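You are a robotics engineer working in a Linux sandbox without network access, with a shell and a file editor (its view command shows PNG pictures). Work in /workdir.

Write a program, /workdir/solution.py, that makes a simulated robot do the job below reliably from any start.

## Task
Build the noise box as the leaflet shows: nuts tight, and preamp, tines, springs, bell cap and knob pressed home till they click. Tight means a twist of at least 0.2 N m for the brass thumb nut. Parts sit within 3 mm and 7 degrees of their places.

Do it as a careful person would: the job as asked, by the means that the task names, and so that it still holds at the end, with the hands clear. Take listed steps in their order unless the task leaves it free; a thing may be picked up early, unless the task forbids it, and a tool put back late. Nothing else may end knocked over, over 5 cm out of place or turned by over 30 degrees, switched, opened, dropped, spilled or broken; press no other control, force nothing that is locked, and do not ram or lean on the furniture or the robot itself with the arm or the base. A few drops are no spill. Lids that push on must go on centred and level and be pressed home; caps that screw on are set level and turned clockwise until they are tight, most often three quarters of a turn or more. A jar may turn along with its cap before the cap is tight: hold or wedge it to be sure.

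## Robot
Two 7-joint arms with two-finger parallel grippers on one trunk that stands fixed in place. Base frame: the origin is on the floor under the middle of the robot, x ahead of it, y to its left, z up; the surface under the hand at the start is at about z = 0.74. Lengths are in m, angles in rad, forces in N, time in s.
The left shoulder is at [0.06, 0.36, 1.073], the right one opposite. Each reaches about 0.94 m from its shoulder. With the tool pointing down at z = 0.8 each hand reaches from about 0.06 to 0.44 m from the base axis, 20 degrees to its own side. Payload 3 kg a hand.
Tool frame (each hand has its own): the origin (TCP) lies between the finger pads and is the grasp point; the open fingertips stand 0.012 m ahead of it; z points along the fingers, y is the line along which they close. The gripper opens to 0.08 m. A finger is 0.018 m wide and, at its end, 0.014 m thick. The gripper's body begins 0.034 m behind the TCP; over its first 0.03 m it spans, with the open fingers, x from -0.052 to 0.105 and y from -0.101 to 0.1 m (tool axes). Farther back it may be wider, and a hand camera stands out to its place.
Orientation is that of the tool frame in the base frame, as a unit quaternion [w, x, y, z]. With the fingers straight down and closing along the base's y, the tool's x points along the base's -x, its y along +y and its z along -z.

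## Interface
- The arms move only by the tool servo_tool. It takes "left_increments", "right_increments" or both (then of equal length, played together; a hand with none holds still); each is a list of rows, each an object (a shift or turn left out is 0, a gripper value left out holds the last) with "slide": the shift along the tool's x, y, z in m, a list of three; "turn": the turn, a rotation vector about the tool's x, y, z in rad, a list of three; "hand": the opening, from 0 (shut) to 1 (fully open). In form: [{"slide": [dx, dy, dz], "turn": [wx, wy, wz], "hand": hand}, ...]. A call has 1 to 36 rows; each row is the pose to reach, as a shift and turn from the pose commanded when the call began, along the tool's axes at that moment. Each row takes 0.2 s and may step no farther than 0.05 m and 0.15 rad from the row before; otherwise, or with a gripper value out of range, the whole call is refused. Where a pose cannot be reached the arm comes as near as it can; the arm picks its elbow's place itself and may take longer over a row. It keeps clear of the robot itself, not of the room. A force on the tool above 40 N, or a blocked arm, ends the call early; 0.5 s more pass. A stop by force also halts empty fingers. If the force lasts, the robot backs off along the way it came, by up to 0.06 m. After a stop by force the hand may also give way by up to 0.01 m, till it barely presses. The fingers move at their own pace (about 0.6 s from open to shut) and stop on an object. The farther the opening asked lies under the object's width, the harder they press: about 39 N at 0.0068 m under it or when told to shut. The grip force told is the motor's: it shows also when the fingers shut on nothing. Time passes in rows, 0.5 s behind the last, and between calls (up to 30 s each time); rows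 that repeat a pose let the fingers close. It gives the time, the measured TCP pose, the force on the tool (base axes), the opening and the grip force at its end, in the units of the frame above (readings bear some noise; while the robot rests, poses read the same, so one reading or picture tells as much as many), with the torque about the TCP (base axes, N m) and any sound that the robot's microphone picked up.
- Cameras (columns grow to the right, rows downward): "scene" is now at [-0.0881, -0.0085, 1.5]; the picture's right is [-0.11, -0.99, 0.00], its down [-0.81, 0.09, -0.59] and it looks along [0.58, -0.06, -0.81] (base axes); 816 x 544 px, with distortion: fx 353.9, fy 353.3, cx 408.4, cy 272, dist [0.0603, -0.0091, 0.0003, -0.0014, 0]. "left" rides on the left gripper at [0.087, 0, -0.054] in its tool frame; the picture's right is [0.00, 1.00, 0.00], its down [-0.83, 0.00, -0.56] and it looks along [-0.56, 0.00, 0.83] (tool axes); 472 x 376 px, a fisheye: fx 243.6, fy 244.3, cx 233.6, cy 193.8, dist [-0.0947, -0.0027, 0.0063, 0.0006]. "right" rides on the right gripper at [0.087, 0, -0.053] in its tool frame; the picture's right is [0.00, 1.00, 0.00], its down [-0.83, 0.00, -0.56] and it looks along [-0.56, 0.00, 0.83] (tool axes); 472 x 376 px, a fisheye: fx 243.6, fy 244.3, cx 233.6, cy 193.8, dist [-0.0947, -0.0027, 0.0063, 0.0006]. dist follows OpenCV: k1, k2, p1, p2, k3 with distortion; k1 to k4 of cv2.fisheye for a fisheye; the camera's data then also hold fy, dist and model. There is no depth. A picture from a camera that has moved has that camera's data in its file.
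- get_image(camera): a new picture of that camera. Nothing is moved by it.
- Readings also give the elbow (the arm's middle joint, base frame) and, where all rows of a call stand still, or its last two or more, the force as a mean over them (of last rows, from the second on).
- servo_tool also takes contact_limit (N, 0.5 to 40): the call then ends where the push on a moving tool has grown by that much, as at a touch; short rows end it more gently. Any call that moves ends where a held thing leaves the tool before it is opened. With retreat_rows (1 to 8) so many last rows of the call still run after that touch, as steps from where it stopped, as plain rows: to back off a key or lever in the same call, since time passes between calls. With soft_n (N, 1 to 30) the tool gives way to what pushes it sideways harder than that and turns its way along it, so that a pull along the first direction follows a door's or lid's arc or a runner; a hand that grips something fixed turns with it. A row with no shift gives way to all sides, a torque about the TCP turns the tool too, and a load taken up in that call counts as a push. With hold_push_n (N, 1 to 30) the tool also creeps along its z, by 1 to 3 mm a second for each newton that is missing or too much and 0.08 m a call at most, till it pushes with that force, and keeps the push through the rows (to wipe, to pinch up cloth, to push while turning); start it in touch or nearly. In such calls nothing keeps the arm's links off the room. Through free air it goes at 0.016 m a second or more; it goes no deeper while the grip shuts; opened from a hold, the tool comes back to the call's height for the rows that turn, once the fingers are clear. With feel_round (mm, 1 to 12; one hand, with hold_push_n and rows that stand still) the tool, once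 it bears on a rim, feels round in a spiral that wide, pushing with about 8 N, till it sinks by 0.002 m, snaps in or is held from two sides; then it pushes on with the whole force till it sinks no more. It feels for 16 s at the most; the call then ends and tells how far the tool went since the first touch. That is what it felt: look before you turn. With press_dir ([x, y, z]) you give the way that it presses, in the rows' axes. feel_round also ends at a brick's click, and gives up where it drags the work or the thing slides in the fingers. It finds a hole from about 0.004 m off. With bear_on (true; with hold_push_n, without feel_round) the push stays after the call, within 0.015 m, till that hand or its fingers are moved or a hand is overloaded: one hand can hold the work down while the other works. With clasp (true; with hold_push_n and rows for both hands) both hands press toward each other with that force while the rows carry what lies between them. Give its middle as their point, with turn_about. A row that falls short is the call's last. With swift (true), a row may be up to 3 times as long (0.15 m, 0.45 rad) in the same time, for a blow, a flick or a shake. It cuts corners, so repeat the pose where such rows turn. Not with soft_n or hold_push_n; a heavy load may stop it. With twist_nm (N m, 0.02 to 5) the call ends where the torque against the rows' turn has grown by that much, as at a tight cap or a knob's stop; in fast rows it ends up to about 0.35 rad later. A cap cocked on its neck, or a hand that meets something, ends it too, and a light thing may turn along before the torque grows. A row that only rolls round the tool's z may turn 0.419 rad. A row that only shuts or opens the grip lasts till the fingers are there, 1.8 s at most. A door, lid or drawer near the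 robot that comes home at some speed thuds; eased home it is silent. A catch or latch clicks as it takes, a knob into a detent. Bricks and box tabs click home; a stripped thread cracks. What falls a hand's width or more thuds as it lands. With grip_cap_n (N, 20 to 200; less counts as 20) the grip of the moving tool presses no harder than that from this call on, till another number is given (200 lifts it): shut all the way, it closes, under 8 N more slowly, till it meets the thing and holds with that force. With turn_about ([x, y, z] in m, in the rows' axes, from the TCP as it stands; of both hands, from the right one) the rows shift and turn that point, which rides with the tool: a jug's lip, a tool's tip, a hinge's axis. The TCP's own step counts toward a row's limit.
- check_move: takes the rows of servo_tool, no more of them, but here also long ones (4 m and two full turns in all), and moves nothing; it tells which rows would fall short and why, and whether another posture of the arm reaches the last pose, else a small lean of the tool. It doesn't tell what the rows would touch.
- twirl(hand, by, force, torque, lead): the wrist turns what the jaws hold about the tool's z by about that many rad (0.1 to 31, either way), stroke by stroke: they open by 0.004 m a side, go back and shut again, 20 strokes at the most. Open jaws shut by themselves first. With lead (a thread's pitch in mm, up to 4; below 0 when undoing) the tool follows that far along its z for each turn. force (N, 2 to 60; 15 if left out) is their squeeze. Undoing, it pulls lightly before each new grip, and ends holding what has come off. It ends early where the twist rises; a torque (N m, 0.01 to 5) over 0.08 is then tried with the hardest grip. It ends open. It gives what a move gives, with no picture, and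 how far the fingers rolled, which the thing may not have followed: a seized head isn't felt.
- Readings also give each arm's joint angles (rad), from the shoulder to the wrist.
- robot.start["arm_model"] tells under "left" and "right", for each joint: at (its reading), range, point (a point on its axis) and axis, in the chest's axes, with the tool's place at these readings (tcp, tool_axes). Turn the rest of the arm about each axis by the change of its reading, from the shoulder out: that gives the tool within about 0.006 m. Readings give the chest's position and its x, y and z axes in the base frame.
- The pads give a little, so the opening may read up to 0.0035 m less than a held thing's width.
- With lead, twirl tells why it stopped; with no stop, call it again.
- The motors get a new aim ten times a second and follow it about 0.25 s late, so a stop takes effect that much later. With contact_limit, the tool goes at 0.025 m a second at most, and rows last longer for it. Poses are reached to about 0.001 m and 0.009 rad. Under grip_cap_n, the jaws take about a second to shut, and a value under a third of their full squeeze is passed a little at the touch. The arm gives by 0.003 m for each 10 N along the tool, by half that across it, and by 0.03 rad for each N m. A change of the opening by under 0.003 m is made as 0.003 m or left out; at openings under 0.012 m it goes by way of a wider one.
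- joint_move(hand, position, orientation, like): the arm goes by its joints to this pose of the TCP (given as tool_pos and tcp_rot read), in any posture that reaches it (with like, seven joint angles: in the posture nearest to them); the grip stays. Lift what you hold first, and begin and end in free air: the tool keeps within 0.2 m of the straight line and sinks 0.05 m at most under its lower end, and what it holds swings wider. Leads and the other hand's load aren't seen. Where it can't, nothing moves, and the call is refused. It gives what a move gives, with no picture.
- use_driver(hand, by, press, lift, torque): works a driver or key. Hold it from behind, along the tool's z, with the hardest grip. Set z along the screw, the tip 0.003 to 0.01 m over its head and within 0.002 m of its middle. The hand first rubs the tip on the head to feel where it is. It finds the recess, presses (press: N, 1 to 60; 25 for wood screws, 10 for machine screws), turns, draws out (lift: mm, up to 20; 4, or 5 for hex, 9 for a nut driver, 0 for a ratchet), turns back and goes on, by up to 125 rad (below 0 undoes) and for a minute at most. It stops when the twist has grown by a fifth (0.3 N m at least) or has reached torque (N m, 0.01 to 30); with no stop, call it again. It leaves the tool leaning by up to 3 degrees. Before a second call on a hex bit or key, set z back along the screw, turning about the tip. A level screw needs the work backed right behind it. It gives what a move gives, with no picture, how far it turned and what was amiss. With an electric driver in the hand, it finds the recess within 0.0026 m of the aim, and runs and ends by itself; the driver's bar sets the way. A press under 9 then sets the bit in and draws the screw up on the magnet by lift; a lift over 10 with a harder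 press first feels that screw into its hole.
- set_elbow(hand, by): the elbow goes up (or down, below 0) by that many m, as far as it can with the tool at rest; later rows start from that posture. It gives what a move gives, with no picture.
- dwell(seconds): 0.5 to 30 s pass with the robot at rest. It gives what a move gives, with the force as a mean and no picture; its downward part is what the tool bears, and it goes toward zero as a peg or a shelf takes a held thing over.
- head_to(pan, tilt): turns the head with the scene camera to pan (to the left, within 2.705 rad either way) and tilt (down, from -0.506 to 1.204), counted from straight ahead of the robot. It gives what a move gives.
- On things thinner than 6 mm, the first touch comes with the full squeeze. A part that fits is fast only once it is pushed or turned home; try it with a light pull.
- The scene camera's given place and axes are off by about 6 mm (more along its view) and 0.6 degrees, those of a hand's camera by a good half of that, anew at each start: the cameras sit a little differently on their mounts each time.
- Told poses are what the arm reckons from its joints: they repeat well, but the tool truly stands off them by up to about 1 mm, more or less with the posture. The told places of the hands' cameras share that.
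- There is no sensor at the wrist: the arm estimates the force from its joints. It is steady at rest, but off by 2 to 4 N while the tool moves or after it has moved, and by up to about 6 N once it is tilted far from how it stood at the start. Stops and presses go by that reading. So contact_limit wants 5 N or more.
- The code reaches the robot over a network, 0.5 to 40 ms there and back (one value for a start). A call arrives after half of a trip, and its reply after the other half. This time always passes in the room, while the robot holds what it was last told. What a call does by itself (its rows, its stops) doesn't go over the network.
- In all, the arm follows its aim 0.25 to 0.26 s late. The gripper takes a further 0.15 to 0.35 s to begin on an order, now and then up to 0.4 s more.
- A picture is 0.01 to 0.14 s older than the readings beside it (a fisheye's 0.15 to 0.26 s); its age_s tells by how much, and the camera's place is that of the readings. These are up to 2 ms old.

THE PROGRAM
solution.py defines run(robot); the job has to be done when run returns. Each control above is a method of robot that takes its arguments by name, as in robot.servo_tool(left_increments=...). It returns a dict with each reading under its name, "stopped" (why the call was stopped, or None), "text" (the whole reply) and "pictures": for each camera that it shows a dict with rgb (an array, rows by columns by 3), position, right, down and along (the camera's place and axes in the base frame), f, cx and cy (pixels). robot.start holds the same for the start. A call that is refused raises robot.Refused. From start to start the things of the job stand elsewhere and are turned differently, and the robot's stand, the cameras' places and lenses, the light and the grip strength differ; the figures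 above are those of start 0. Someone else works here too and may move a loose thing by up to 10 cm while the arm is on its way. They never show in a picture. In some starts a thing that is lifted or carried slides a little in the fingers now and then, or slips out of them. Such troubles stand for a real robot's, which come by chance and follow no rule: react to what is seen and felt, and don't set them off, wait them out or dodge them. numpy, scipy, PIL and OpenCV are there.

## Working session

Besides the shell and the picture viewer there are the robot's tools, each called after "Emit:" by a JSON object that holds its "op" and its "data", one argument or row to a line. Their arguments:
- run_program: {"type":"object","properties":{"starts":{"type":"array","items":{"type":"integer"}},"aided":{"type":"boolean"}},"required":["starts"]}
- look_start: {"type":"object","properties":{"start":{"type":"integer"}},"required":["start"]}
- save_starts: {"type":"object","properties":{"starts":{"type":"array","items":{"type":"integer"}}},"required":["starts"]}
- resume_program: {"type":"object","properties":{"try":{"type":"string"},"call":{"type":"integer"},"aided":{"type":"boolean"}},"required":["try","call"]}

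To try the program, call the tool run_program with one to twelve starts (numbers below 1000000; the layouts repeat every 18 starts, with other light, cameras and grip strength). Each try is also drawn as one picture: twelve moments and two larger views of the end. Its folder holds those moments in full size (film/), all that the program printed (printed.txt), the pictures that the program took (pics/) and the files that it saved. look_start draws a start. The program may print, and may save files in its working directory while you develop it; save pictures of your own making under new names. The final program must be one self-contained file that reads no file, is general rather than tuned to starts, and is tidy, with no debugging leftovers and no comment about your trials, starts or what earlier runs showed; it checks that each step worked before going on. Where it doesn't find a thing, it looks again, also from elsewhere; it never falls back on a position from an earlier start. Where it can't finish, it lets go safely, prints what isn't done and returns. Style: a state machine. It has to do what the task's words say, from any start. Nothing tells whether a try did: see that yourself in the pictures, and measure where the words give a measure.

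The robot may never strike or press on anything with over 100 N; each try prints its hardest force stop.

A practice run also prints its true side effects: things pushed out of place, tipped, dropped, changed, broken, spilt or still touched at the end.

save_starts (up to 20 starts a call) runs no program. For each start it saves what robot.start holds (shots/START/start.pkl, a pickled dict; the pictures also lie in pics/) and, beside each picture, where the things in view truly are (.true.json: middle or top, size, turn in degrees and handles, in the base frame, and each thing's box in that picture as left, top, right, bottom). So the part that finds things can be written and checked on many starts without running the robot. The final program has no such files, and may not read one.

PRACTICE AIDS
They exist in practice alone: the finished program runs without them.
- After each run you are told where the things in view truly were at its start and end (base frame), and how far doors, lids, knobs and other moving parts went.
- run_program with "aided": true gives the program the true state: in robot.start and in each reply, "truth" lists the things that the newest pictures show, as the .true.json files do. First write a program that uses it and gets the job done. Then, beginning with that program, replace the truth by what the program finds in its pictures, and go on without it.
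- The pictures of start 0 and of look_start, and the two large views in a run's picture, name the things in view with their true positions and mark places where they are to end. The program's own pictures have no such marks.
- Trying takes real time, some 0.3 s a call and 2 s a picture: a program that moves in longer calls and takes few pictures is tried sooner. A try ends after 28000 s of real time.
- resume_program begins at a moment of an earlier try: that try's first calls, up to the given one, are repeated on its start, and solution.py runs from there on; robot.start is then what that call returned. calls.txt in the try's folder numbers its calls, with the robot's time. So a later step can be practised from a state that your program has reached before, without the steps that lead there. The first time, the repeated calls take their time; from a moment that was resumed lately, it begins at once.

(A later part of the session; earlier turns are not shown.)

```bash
    def recover(self):
        if self.held is not None:
            self.check_hold()
        elif self.arm.opening < 0.03:
            self.arm.grip(self.arm.opening + FINGER_GAP)
        if self.arm.tool[2, 3] < TABLE + 0.2:
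            self.arm.back_out()
        if not self.surveyed:
            return State.SURVEY
        if self.held is not None:
            return State.SET_DOWN if self.misses >= 4 and self.job.kind.tipping > 0 else State.CARRY
        return State.TIGHTEN if self.part in self.world.fitted else State.CHOOSE

    def finish(self):
        """Puts down what is still held, takes the hands clear and tells what is not done."""
        steps = [self.set_down] * (self.held is not None)
        steps += [lambda arm=arm: arm.park(self.world.terrain()) for arm in self.arms if self.world]
        for step in steps:
            try:
                step()
            except (Trouble, self.robot.Refused) as trouble:
                print(f"finishing: {trouble}")
        print("Not done: " + ", ".join(job.kind.name for job in self.jobs) if self.jobs else "The noise box is built.")
        return State.DONE


def run(robot):
    Builder(robot).run()
E
python3 - <<'E'
def sub(f,a,b):
    t=open(f).read(); assert a in t,(f,a); open(f,'w').write(t.replace(a,b))
t=open('src/55_survey.py').read()
a=t.index('    def track(self'); b=t.index('    def missing')
t=t[:a]+'''    def track(self, views, carried=()):
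        """Follows the box, which may slide, with all that it bears; returns the share that was found."""
        host = next((body for body in self.fitted if body.kind is BOARD), self.case)
        seen, others = Body(host.shape, host.pose), [*self.bodies_but(host), *carried]
        share = refine(seen, views, leeway([4, 4, 0.1], [0.02, 0.02, 2]), None, others, (7, 5, 3, 2, 1.5, 1.5))
        if share > 0.3:
            change = seen.pose @ inverse(host.pose)
            for body in self.assembly:
                body.pose = change @ body.pose
        if host is not self.case:
            refine(self.case, views, leeway([0.4, 0.4, 0.02], [0.02, 0.02, 0.15]), None, [host, *others], (2, 1.5))
        return share

    def review(self, part, views):
        """Measures a part's neighbours anew, and looks for those that have gone or come."""
        ground = self.ground()
        for body in self.loose[:]:
            near = best_views(body.centre, views, self.bodies_but(body))
            if body is not part and len(near) > 1 and gap(body.centre, part.centre) < 0.1 + body.shape.radius:
                seen, merit = Finder(body.kind, ground, near, self.bodies_but(body)).judge(body.pose)
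                if merit > PLAUSIBLE:
                    body.pose = seen.pose
                elif merit < 0.8:
                    self.loose.remove(body)
                    self.find([body.kind], views, ground, self.assembly)

    def lookalikes(self):
        """The fitted parts that a loose one might be taken for."""
        return [body for body in self.fitted if body.kind is not BOARD]

    def footprint(self, board):
        """Room for the battens that the soundboard may have hidden."""
        points = apply(board.pose, board.shape.hull)
        return points * [1, 1, 0] + (self.mat[2, 3] + 9 * MM) * Z

'''+t[b:]
t=t.replace('''    def ground(self):
        """What loose''','''    def bodies_but(self, body):
        return [other for other in self.bodies if other is not body]

    def ground(self):
        """What loose''')
t=t.replace("                    body.merit = merit\n","").replace("        self.leaflet.merit = merits\n","")
t+='''

def fit_in_hand(part, view, touching):
    """Measures how a part sits in the fingers: it may have slid down, or, if touching, aside."""
    closing = unit(view.tool[:3, 1] * [1, 1, 0])
    frame = pose(np.stack([np.cross(closing, Z), closing, Z], 1), place(view.tool))
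    level = tilt(part.pose) < 2 * DEG
    firm = leeway([2, 1, 0.15] if touching else [0.2, 1, 2], [0.3, 0.3 if level else 3, 0.5])
    loose = Body(part.shape, part.pose)
    share = refine(part, [view], firm, frame, reaches=(4, 3, 2, 1.5, 1.5))
    trials = frame @ displacement(DICE.normal(size=(300, 6)) * leeway([2, 0, 4], [0, 6, 0])) @ inverse(frame) @ loose.pose
    loose.pose = climb(part.shape, trials, [view], 2 * MM, leeway([1, 0, 1.5], [0, 2, 0]), inverse(loose.pose) @ frame)[0]
    slid = refine(loose, [view], leeway([1.5, 1, 2], [0.5, 3, 0.5]), frame)
    if slid > share + 0.12:
        part.pose = loose.pose
    return share, slid
'''
open('src/55_survey.py','w').write(t)
E
cat > t_plan.py <<'E'
from lib import *
import time
class R:
    class Refused(Exception): pass
    def __init__(s,n): s.start=start(n)
for s in [int(a) for a in sys.argv[1:]]:
    W,M=world_of(s); B=Builder(R(s)); B.world=W; line=[]; t0=time.time()
    for a in B.arms: a.q=a.parking
    while B.jobs:
        job=B.job; parts=sorted([b for b in W.loose if b.kind is job.kind],key=lambda b:tilt(b.pose))
        txt=job.kind.name.split()[-1][:3]
        if parts:
            p=parts[0]; g=plan_grasp(p,B.seat,B.arms,W); W.loose.remove(p)
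            if g is None: txt+=' NONE t%.0f %s'%(tilt(p.pose)/DEG,p.centre.round(2))
            else:
                h=inverse(g.tool)@p.pose; txt+=' %s%.1f'%(g.arm.side[0],g.cost)
                if g.cost>1.2: txt+='(t%.0f l%.0f/%.0f)'%(tilt(p.pose)/DEG,180-tilt(g.tool)/DEG,180-tilt(h)/DEG)
                if g.relay:
                    g.arm.tool=g.tool; c,T,q=plan_set_down(p.kind,h,g.width,g.arm,W); txt+='relay%.1f'%c
            if job.kind is BOARD: W.clutter.append(W.footprint(p))
        else: txt+=' -'
        b=Body(job.kind.shape,B.seat,job.kind); W.fitted.append(b)
        if job.kind is NUT:
            try: a,T,q,sw=plan_sweep(b,B.arms,W); txt+='s%s%.1f'%(a.side[0],sw)
            except Trouble: txt+='NOSWEEP'
            b.pose=b.pose@along(Z,-0.006)
        line.append(txt); B.jobs.pop(0)
    print(s,'%.0fs'%(time.time()-t0),'|'.join(line),flush=True)
E
export OMP_NUM_THREADS=1 OPENBLAS_NUM_THREADS=1; (python3 t_plan.py 108 109 > ../tmp/o1 2>&1 &  python3 t_plan.py 110 112 > ../tmp/o2 2>&1; wait); cat ../tmp/o1 ../tmp/o2
```

```text
108 135s bat r2.3(t0 l0/0)relay0.4|pre l1.4(t0 l10/10)|puc r0.8|sou r0.4|nut r1.3(t0 l10/10)sr4.9|nut l0.7NOSWEEP|nut l0.9sl4.9|nut l0.7sr4.9|spr r0.5|spr r0.7|spr NONE t91 [ 0.63 -0.25  0.75]|tin r0.1|tin r0.7|tin r1.0|tin r0.9|tin r0.8|tin r0.8|bel l2.5(t0 l20/20)|kno r2.1(t0 l0/0)relay0.2|cap l2.8(t0 l10/10)relay0.1
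109 114s bat l2.3(t0 l10/10)relay0.4|pre l1.5(t0 l10/10)|puc r0.8|sou r0.3|nut r1.4(t0 l10/10)sr4.9|nut r0.5NOSWEEP|nut r1.9(t21 l11/10)sr4.9|nut r1.9(t53 l33/20)sr4.9|spr r0.5|spr r0.5|spr NONE t91 [ 0.72 -0.63  0.75]|tin r0.3|tin r0.8|tin r0.9|tin r1.2|tin r0.9|tin r0.8|bel r2.0(t0 l0/0)relay0.1|kno r3.5(t92 l12/80)relay1.1|cap r2.0(t0 l20/20)
110 134s bat l2.0(t0 l0/0)relay0.2|pre l1.4(t0 l10/10)|puc r0.9|sou l0.9|nut r0.7sl4.9|nut r0.5NOSWEEP|nut NONE t0 [ 0.73 -0.26  0.75]sr4.9|nut l3.2(t89 l19/70)relay1.0sl4.9|spr r0.5|spr r0.6|spr NONE t91 [ 0.66 -0.52  0.75]|tin r0.1|tin r0.8|tin r0.9|tin r1.0|tin r0.7|tin r0.8|bel l1.9(t0 l20/20)|kno r1.6(t0 l20/20)|cap r2.3(t0 l0/0)relay0.6
112 121s bat l1.9(t0 l0/0)relay0.5|pre r1.6(t0 l10/10)|puc r0.9|sou r0.5|nut l0.7sr4.9|nut NONE t0 [ 0.81 -0.42  0.75]NOSWEEP|nut NONE t0 [ 0.82 -0.24  0.75]sr4.9|nut r0.5sr4.9|spr r0.4|spr r0.5|spr NONE t91 [ 0.44 -0.5   0.75]|tin r0.1|tin r0.8|tin r1.1|tin r1.0|tin r0.9|tin r0.8|bel r1.9(t0 l20/20)|kno r2.0(t0 l20/20)|cap r1.7(t18 l12/30)
```

```bash
cd /workdir; ls; ls dev dev/src; wc -l dev/src/*.py
```

```text
dev
pics
runs
shots
solution.py
start0
tmp
dev:
base.py
build.sh
d1.py
fake.py
kin.py
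lib.py
meas.py
mv.py
src
start0.py
t_cal.py
t_cal2.py
t_chart.py
t_col.py
t_dbg.py
t_face.py
t_leaf.py
t_look.py
t_mos.py
t_plan.py
t_show.py
t_surv.py
t_text.py
t_wb.py
t_zoom.py
tools.py
x1.py
x2.py
x3.py
x4.py
x5.py
x6.py
x7.py
x8.py
x9.py

dev/src:
00_head.py
10_kin.py
20_shapes.py
30_view.py
40_fit.py
42_search.py
50_terrain.py
52_kinds.py
55_survey.py
60_arm.py
70_plan.py
80_build.py
  115 dev/src/00_head.py
   96 dev/src/10_kin.py
  255 dev/src/20_shapes.py
  130 dev/src/30_view.py
   88 dev/src/40_fit.py
   50 dev/src/42_search.py
   81 dev/src/50_terrain.py
   63 dev/src/52_kinds.py
  294 dev/src/55_survey.py
  157 dev/src/60_arm.py
  183 dev/src/70_plan.py
  417 dev/src/80_build.py
 1929 total
```

```bash
cd /workdir; cat dev/src/00_head.py dev/src/10_kin.py dev/src/20_shapes.py
```

```text
"""Builds the noise box of the leaflet with two arms and their hand cameras.

Parts are found by colour, measured by fitting their outlines to pictures, and fitted one after
the other by a state machine (Builder). Lengths are in metres, except that shapes are given in
millimetres. Poses are 4 x 4 matrices; most functions take whole stacks of them.
"""
import copy
import functools
import itertools
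import math
from dataclasses import dataclass
from enum import Enum, auto

import cv2
import numpy as np
from scipy.spatial.transform import Rotation

MM = 1e-3
DEG = math.pi / 180
X, Y, Z = np.eye(3)
DOWN = np.diag([-1.0, 1.0, -1.0, 1.0])
DICE = np.random.default_rng(0)


class Trouble(Exception):
    """A step did not go as planned."""


# ------------------------------------------------------------------------------------- geometry

def dot(a, b):
    return np.einsum("...k,...k->...", a, b)


def unit(v):
    return v / np.maximum(gap(v, 0), 1e-12)[..., None]


def rotation(v):
    v = np.asarray(v, float)
    return Rotation.from_rotvec(v.reshape(-1, 3)).as_matrix().reshape(v.shape + (3,))


def rotation_vector(R):
    return Rotation.from_matrix(R).as_rotvec()


def nearest_rotation(M):
    u, _, vt = np.linalg.svd(M)
    return u @ vt


def pose(R, p):
    R, p = np.asarray(R, float), np.asarray(p, float)
    T = np.zeros(np.broadcast_shapes(R.shape[:-2], p.shape[:-1]) + (4, 4))
    T[..., :3, :3], T[..., :3, 3], T[..., 3, 3] = R, p, 1
    return T


def shift(p):
    return pose(np.eye(3), p)


def along(axis, distance):
    return shift(np.multiply.outer(distance, axis))


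def turn(axis, angle):
    return pose(rotation(np.multiply.outer(angle, axis)), np.zeros(3))


def displacement(x):
    return pose(rotation(x[..., 3:]), x[..., :3])


def inverse(T):
    R = T[..., :3, :3].swapaxes(-1, -2)
    return pose(R, -(R @ T[..., :3, 3:])[..., 0])


def apply(T, points):
    return points @ T[..., :3, :3].swapaxes(-1, -2) + T[..., None, :3, 3]


def place(T):
    return T[..., :3, 3]


def tilt(T):
    """The angle between a pose's z axis and the vertical."""
    return np.arccos(np.clip(T[..., 2, 2], -1, 1))


def heading(T):
    return np.arctan2(T[..., 1, 0], T[..., 0, 0])


def gap(a, b):
    apart = np.asarray(a) - b
    return np.sqrt(dot(apart, apart))


def grid(*values):
    """Every combination of the values, as one flat array for each."""
    return [g.ravel() for g in np.meshgrid(*values, indexing="ij")]


def span(low, high, step):
    return np.linspace(low, high, max(2, math.ceil(abs(high - low) / step) + 1))


def tool_down(yaw, pitch=0.0):
    """Fingers down, turned by yaw, and leaning by pitch so that the camera rises."""
    return turn(Z, yaw) @ turn(Y, pitch) @ DOWN


# ----------------------------------------------------------------------------------- kinematics

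class Kinematics:
    """Forward and inverse kinematics of one arm, and balls that cover its links."""

    COLUMN, UPPER, FOREARM, WRIST, HAND = np.s_[:4], np.s_[4:7], np.s_[7:9], np.s_[9:12], np.s_[12:]
    RADII = MM * np.array([95, 80, 75, 110, 80, 80, 105, 75, 80, 85, 70, 55, 45, 45, 35, 35])
    HAND_BALLS = MM * np.array([[0, 0, -130], [0, 70, -65], [0, -70, -65], [88, 0, -62], [0, 0, -10]])

    def __init__(self, start, side):
        model = start["arm_model"][side]
        chest, axes = np.array(start["chest position"]), np.array(start["chest axes"]).T
        self.at = np.array(model["at"])
        self.low, self.high = np.array(model["range"]).T
        self.points = np.array(model["point"]) @ axes.T + chest
        self.axes = unit(np.array(model["axis"]) @ axes.T)
        self.tool = pose(nearest_rotation(axes @ np.array(model["tool_axes"]).T),
                         axes @ model["tcp"] + chest)
        self.shoulder = self.points[1]
        self.rest = np.array([0.0, 0.2, 0.0, 2.0, 0.0, 0.9, (self.low[6] + self.high[6]) / 2])
        self.skew = np.array([np.cross(np.eye(3), axis) for axis in self.axes])

    def forward(self, q):
        """The tool's pose, with every joint's point and axis."""
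        R, t = np.tile(np.eye(3), (len(q), 1, 1)), np.zeros((len(q), 3))
        points, axes = [], []
        for point, axis, K, angle in zip(self.points, self.axes, self.skew, (q - self.at).T):
            points.append(R @ point + t)
            axes.append(R @ axis)
            angle = angle[:, None, None]
            R = R @ (np.eye(3) + np.sin(angle) * K + (1 - np.cos(angle)) * (K @ K))
            t = points[-1] - R @ point
        return pose(R, t) @ self.tool, np.stack(points, 1), np.stack(axes, 1)

    def balls(self, q):
        tool, points, _ = self.forward(q)
        shoulder, upper, elbow, wrist, flange = (points[:, k] for k in (1, 2, 3, 5, 6))
        links = [shoulder - drop * Z for drop in (0.3, 0.2, 0.1, 0.0)]
        links += [(shoulder + upper) / 2, upper, elbow, (2 * elbow + wrist) / 3,
                  (elbow + 2 * wrist) / 3, wrist, flange]
        return np.concatenate([np.stack(links, 1), apply(tool, self.HAND_BALLS)], 1)

    def room(self, balls, others):
        """The least gap that the arm leaves to itself and to the other arm's balls."""
        def between(mine, theirs, centres):
            apart = gap(balls[:, mine, None], centres[:, None, theirs])
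            return (apart - self.RADII[mine, None] - self.RADII[theirs]).min((1, 2))

        return np.minimum.reduce([between(np.s_[9:], np.s_[:5], balls),
                                  between(self.HAND, np.s_[5:9], balls),
                                  between(np.s_[4:], np.s_[:], others)])

    def strain(self, q):
        """How awkward postures are, and the gradient of that."""
        weight = np.array([0.0, 0.0, 0.25, 0.0, 0.1, 0.0, 0.03])
        low = self.low + [0.4, 0.3, 0.4, 1.0, 0.4, 0.4, 0.7]
        high = self.high - [0.4, 0.3, 0.4, 0.35, 0.4, 0.3, 0.7]
        over = np.maximum(q - high, 0) - np.maximum(low - q, 0)
        steep = np.array([6.0, 8.0, 6.0, 14.0, 6.0, 8.0, 4.0])
        off = q - self.rest
        return (weight * off ** 2 + steep * over ** 2).sum(1), 2 * (weight * off + steep * over)

    def solve(self, goals, q, relax=True, steps=26):
        """Postures near the seeds q for the goals, and whether each reaches its goal."""
        low, high = self.low + [0.1, 0.1, 0.1, 0.7, 0.1, 0.15, 0.2], self.high - [0.1, 0.1, 0.1, 0.2, 0.1, 0.1, 0.2]
        for step in range(steps + 1):
            tool, points, axes = self.forward(q)
            twist = rotation_vector(goals[..., :3, :3] @ tool[:, :3, :3].swapaxes(1, 2))
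            error = np.hstack([place(goals) - place(tool), 0.3 * twist])
            if step == steps:
                break
            J = np.concatenate([np.cross(axes, place(tool)[:, None] - points), 0.3 * axes], 2)
            pull = np.zeros_like(q)
            if relax and step < steps - 5:
                pull = np.clip(-0.12 * self.strain(q)[1], -0.2, 0.2)
            error -= np.einsum("njk,nj->nk", J, pull)
            damped = J.swapaxes(1, 2) @ J + 2e-4 * np.eye(6)
            move = pull + (J @ np.linalg.solve(damped, error[..., None]))[..., 0]
            move /= np.maximum(1, np.abs(move).max(1) / 0.5)[:, None]
            q = np.clip(q + move, low, high)
        return q, np.linalg.norm(error, axis=1) < MM

    def seeds(self, goals, swivel):
        """Rough postures for the goals, with the elbow swung aside by swivel."""
        q = np.tile(self.rest, (len(goals), 1))
        reach = place(goals @ along(Z, -0.2)) - self.shoulder
        q[:, 0] = np.arctan2(reach[:, 1], reach[:, 0]) * np.sign(self.axes[0, 2]) - swivel
        q[:, 1] += 0.5 * abs(swivel)
        q[:, 2] = swivel
        tool, _, axes = self.forward(q)
        have, want = tool[:, :3, 1], goals[:, :3, 1]
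        roll = np.arctan2((want * np.cross(axes[:, 6], have)).sum(1), (want * have).sum(1))
        q[:, 6] = np.clip(q[:, 6] + roll, self.low[6], self.high[6])
        return q


# --------------------------------------------------------------------------------------- shapes

COMPASS = np.array([[math.cos(angle), math.sin(angle), rise]
                    for angle in np.arange(0.1, math.tau, math.tau / 16) for rise in (-3, -0.2, 0.2, 3)])


@dataclass
class Solid:
    """An upright box or cylinder in a shape's frame. Its sizes are given in millimetres."""

    half: tuple
    low: float
    high: float
    at: tuple = (0, 0)
    round: bool = False

    def __post_init__(self):
        self.centre = MM * np.array([*self.at, (self.low + self.high) / 2])
        self.size = MM * np.array([*self.half, (self.high - self.low) / 2])

    def depth(self, points):
        """How deep the points lie inside; negative outside."""
        off = np.abs(points - self.centre)
        if self.round:
            return np.minimum(self.size[0] - np.hypot(off[..., 0], off[..., 1]),
                              self.size[2] - off[..., 2])
        return (self.size - off).min(-1)

    def rim(self, step):
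        """Points round the upright faces, and the outward direction at each."""
        if self.round:
            angle = np.linspace(0, math.tau, max(10, round(math.tau * self.size[0] / step)), False)
            out = np.stack([np.cos(angle), np.sin(angle), 0 * angle], 1)
            return self.centre * [1, 1, 0] + self.size[0] * out, out
        points, normals = [], []
        for out in (X, Y, -X, -Y):
            side = np.cross(Z, out)
            length = abs(side @ self.size)
            count = max(3, round(2 * length / step))
            run = np.linspace(-length, length, 2 * count + 1)[1::2]
            points.append(self.centre * [1, 1, 0] + out * self.size + np.outer(run, side))
            normals.append(np.tile(out, (count, 1)))
        return np.vstack(points), np.vstack(normals)

    def skin(self, step):
        x, y, z = grid(span(-self.size[0], self.size[0], step),
                       span(-self.size[1], self.size[1], step), [-self.size[2], self.size[2]])
        ends = np.stack([x, y, z], 1) + self.centre
        rim = self.rim(step)[0]
        walls = [rim + z * Z for z in span(self.low * MM, self.high * MM, step)]
        return np.vstack([ends[self.depth(ends) > -1e-6]] + walls)


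def cylinder(radius, low, high, at=(0, 0)):
    return Solid((radius, radius), low, high, at, True)


class Shape:
    """Solids for clearance and sight, and sample points on the edges that show in pictures."""

    def __init__(self, solids, step, colours=(), coarse=False):
        self.solids, self.step, self.colours = solids, step * MM, colours
        self.hull = np.vstack([solid.skin(4 * MM) for solid in solids])
        self.cloud = self.hull if coarse else np.vstack([solid.skin(1.4 * MM) for solid in solids])
        self.centre = (self.cloud.min(0) + self.cloud.max(0)) / 2
        self.radius = gap(self.cloud, self.centre).max()
        self.tips = self.hull[np.unique((self.hull @ COMPASS.T).argmax(0))]
        self.sharp, self.limbs = np.zeros((0, 17)), np.zeros((0, 6))

    def add(self, *columns):
        """Edge samples: point, tangent, way out, the two faces that meet, colour and shade."""
        count = len(columns[0])
        block = np.hstack([np.broadcast_to(np.atleast_1d(c), (count, np.atleast_1d(c).shape[-1]))
                           for c in columns])
        self.sharp = np.vstack([self.sharp, block])

    def outline(self, solid, colour=-1, top=True, bottom=True, step=None):
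        """Adds the edges and limbs of a solid."""
        step = step * MM if step else self.step
        rim, out = solid.rim(step)
        for shown, height, face in ((top, solid.high, Z), (bottom, solid.low, -Z)):
            if shown:
                self.add(rim + height * MM * Z, np.cross(Z, out), out + face, out, face, colour, 0)
        heights = span(solid.low * MM, solid.high * MM, step / 2)[1:-1:2]
        for height in heights:
            if solid.round:
                limbs = [[*solid.centre[:2], height, solid.size[0], side, colour] for side in (-1, 1)]
                self.limbs = np.vstack([self.limbs, limbs])
            else:
                out = np.array([X + Y, X - Y, Y - X, -X - Y])
                corners = solid.centre * [1, 1, 0] + out * solid.size + height * Z
                self.add(corners, Z, out, out * X, out * Y, colour, 0)
        return self

    def mark(self, solid, shade=0, face=Z, colour=-1, step=None):
        """Adds the rim of a hole or patch; shade is 1 if it is lighter inside and -1 if darker."""
        rim, out = solid.rim(step * MM if step else self.step)
        self.add(rim + solid.high * MM * Z, np.cross(Z, out), out, face, face, colour, shade)
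        return self

    def sketch(self):
        """A copy with only some of the painted edge samples, for quick comparisons."""
        sketch = copy.copy(self)
        sharp, limbs = self.sharp[self.sharp[:, 15] >= 0], self.limbs[self.limbs[:, 5] >= 0]
        stride = 1 + 2 * ((len(sharp) + len(limbs)) // 150)
        sketch.sharp, sketch.limbs = sharp[::stride], limbs[::stride]
        return sketch

    def edges(self, eye):
        """For each eye: points, ways across the edges, which show, and which are outline."""
        point, tangent, out, first, second = (self.sharp[:, k:k + 3] for k in range(0, 15, 3))
        sight = unit(eye[:, None] - point)
        facing = [dot(sight, face) > 0.03 for face in (first, second)]
        across = unit(np.cross(tangent, sight))
        across *= np.sign(dot(across, out))[..., None]
        centre, radius, side = self.limbs[:, :3], self.limbs[:, 3:4], self.limbs[:, 4:5]
        toward = (eye[:, None] - centre) * [1, 1, 0]
        cosine = np.minimum(radius / (gap(toward, 0)[..., None] + 1e-9), 1)
        toward = unit(toward)
        aside = cosine * toward + side * np.sqrt(1 - cosine ** 2) * np.cross(Z, toward)
        seen = cosine[..., 0] < 0.5
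        return (np.concatenate([point + 0 * sight, centre + radius * aside], 1),
                np.concatenate([across, aside], 1),
                np.concatenate([facing[0] | facing[1], seen], 1),
                np.concatenate([(facing[0] ^ facing[1]) | (self.sharp[:, 16] != 0), seen], 1))

    @property
    def paints(self):
        return np.concatenate([self.sharp[:, 15], self.limbs[:, 5]]).astype(int)

    @property
    def shades(self):
        return np.concatenate([self.sharp[:, 16], 0 * self.limbs[:, 5]])

    def depth(self, points):
        return np.max([solid.depth(points) for solid in self.solids], 0)


@dataclass(eq=False)
class Body:
    shape: Shape
    pose: np.ndarray
    kind: object = None

    @property
    def centre(self):
        return apply(self.pose, self.shape.centre[None])[0]

    @property
    def frame(self):
        return self.pose @ shift(self.shape.centre)


STUDS = [(-103, -53), (-103, 53), (103, -53), (103, 53)]
PEGS = [(-48, 48), (0, 48), (48, 48)]
HOLES = [(-65 + 26 * k, 10) for k in range(6)]
POST, SHAFT = (-42, -38), (48, -40)
PREAMP_FRAME, PUCK_FRAME, BATTERY_FRAME = (-58, 0), (0, 8), (58, 14)
FLOOR, RIM, DECK = 10.0, 40.0, 45.0
TINES = {"red": 115, "orange": 105, "yellow": 95, "green": 85, "blue": 75, "purple": 65}


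def case_shape():
    """The case: x to the right, y away from the robot, z up from its underside."""
    outside = Solid((118, 68), 0, RIM)
    frames = [(Solid((18.4, 25.3), FLOOR, 15, PREAMP_FRAME), Solid((15.6, 22.7), FLOOR, 15, PREAMP_FRAME)),
              (cylinder(22.4, FLOOR, 15, PUCK_FRAME), cylinder(18.6, FLOOR, 15, PUCK_FRAME)),
              (Solid((29.1, 16.4), FLOOR, 15, BATTERY_FRAME), Solid((26.1, 13.7), FLOOR, 15, BATTERY_FRAME))]
    pins = [cylinder(2.8, RIM, 62, at) for at in STUDS] + [cylinder(2.9, 46, 56, SHAFT)]
    walls = [Solid((118, 4), 0, RIM, (0, y)) for y in (-64, 64)]
    walls += [Solid((4, 68), 0, RIM, (x, 0)) for x in (-114, 114)]
    walls += [Solid((7.5, 7.5), 0, RIM, at) for at in STUDS]
    shape = Shape([Solid((118, 68), 0, FLOOR), cylinder(11, FLOOR, 38, SHAFT), cylinder(4.7, 38, 46, SHAFT)]
                  + walls + pins + [outer for outer, _ in frames], 12, ("walnut",))
    shape.outline(outside, 0)
    for outer, inner in frames:
        shape.mark(outer, 1, step=7).mark(inner, -1, step=7)
    for pin in pins:
        shape.outline(pin, bottom=False, step=3)
    return shape


def board_shape():
    """The soundboard in the axes of the case, z up from its top face."""
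    plate, bridge = Solid((118, 68), -5, 0), Solid((80, 9), 0, 18, (0, 10))
    post = [cylinder(6, 0, 24, POST), cylinder(2.8, 24, 37, POST)]
    pegs = [cylinder(3, 1.5, 11.5, at) for at in PEGS]
    washers = [cylinder(9.5, 0, 1.5, at) for at in PEGS]
    shape = Shape([plate, bridge] + post + pegs + washers, 12, ("wood", "walnut"))
    shape.outline(plate, 0, bottom=False).outline(bridge, 1, step=9)
    shape.outline(post[0], step=5).outline(post[1], bottom=False, step=4)
    for washer in washers:
        shape.mark(washer, step=5)
    for x, y in HOLES:
        shape.mark(cylinder(2.9, 0, 18, (x, y)), -1).mark(cylinder(4.8, -1, 0, (x, -5.5)))
    return shape


def nut_shape():
    disc, boss = cylinder(12.5, 4, 14), cylinder(8, 0, 4)
    shape = Shape([disc, boss], 2.5, ("brass",)).outline(disc, 0).outline(boss, top=False, step=3)
    return shape.mark(cylinder(3.1, 0, 14), -1).mark(cylinder(3.1, -1, 0), -1, -Z)


def plain_shape(radius, height, colour):
    """A knob or cap: closed on top, with a bore underneath."""
    body = cylinder(radius, 0, height)
    shape = Shape([body], radius / 5, (colour,)).outline(body, 0).mark(cylinder(3, -1, 0), -1, -Z)
    return shape.mark(body, 1, colour=0) if colour == "white" else shape


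def bell_shape():
    body = cylinder(23.9, 0, 18)
    return Shape([body], 4, ("copper",)).outline(body, 0).mark(cylinder(3.4, 0, 18), -1, step=1.5)


def puck_shape():
    body = cylinder(18, 0, 24)
    shape = Shape([body], 3.5, ("teal",)).outline(body, 0)
    return shape.mark(cylinder(14.8, 0, 24), step=5).mark(cylinder(9.3, 0, 24), 1)


def battery_shape():
    body = Solid((23.8, 13), 0, 17)
    return Shape([body], 4, ("black", "yellow")).outline(body, 0).mark(Solid((21.5, 7.3), 0, 17), 1, colour=1)


def preamp_shape():
    body = Solid((15, 22), 0, 19)
    return Shape([body], 4, ("green",)).outline(body, 0)


def spring_shape():
    base, coil = cylinder(10, 0, 14), cylinder(8.7, 14, 59)
    shape = Shape([base, coil], 2.5, ("black", "steel"))
    return shape.outline(base, 0).outline(coil, 1, bottom=False, step=4)


def tine_shape(colour):
    foot, collar, rod = cylinder(2.5, 0, 15), cylinder(7.5, 15, 40), cylinder(2.5, 40, TINES[colour])
    shape = Shape([foot, collar, rod], 2.5, (colour, "brass")).outline(collar, 0)
    return shape.outline(rod, 1, bottom=False, step=5).outline(foot, top=False, bottom=False, step=4)


def mat_shape():
    body = Solid((400, 160), -9, 0)
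    return Shape([body], 25, ("mat",), coarse=True).outline(body, 0, bottom=False)


def leaflet_shape():
    """The sheet, y up along it from its foot and z out of its face, with its darkest drawing."""
    sheet = Solid((212, 152), -3, 0, (0, 152))
    shape = Shape([sheet, Solid((212, 4), 0, 12, (0, 0))], 16, ("paper", "wood"), coarse=True)
    return shape.outline(sheet, 0, bottom=False).mark(Solid((60, 34), -1, 0, (100, 47)), -1, colour=1, step=9)
```

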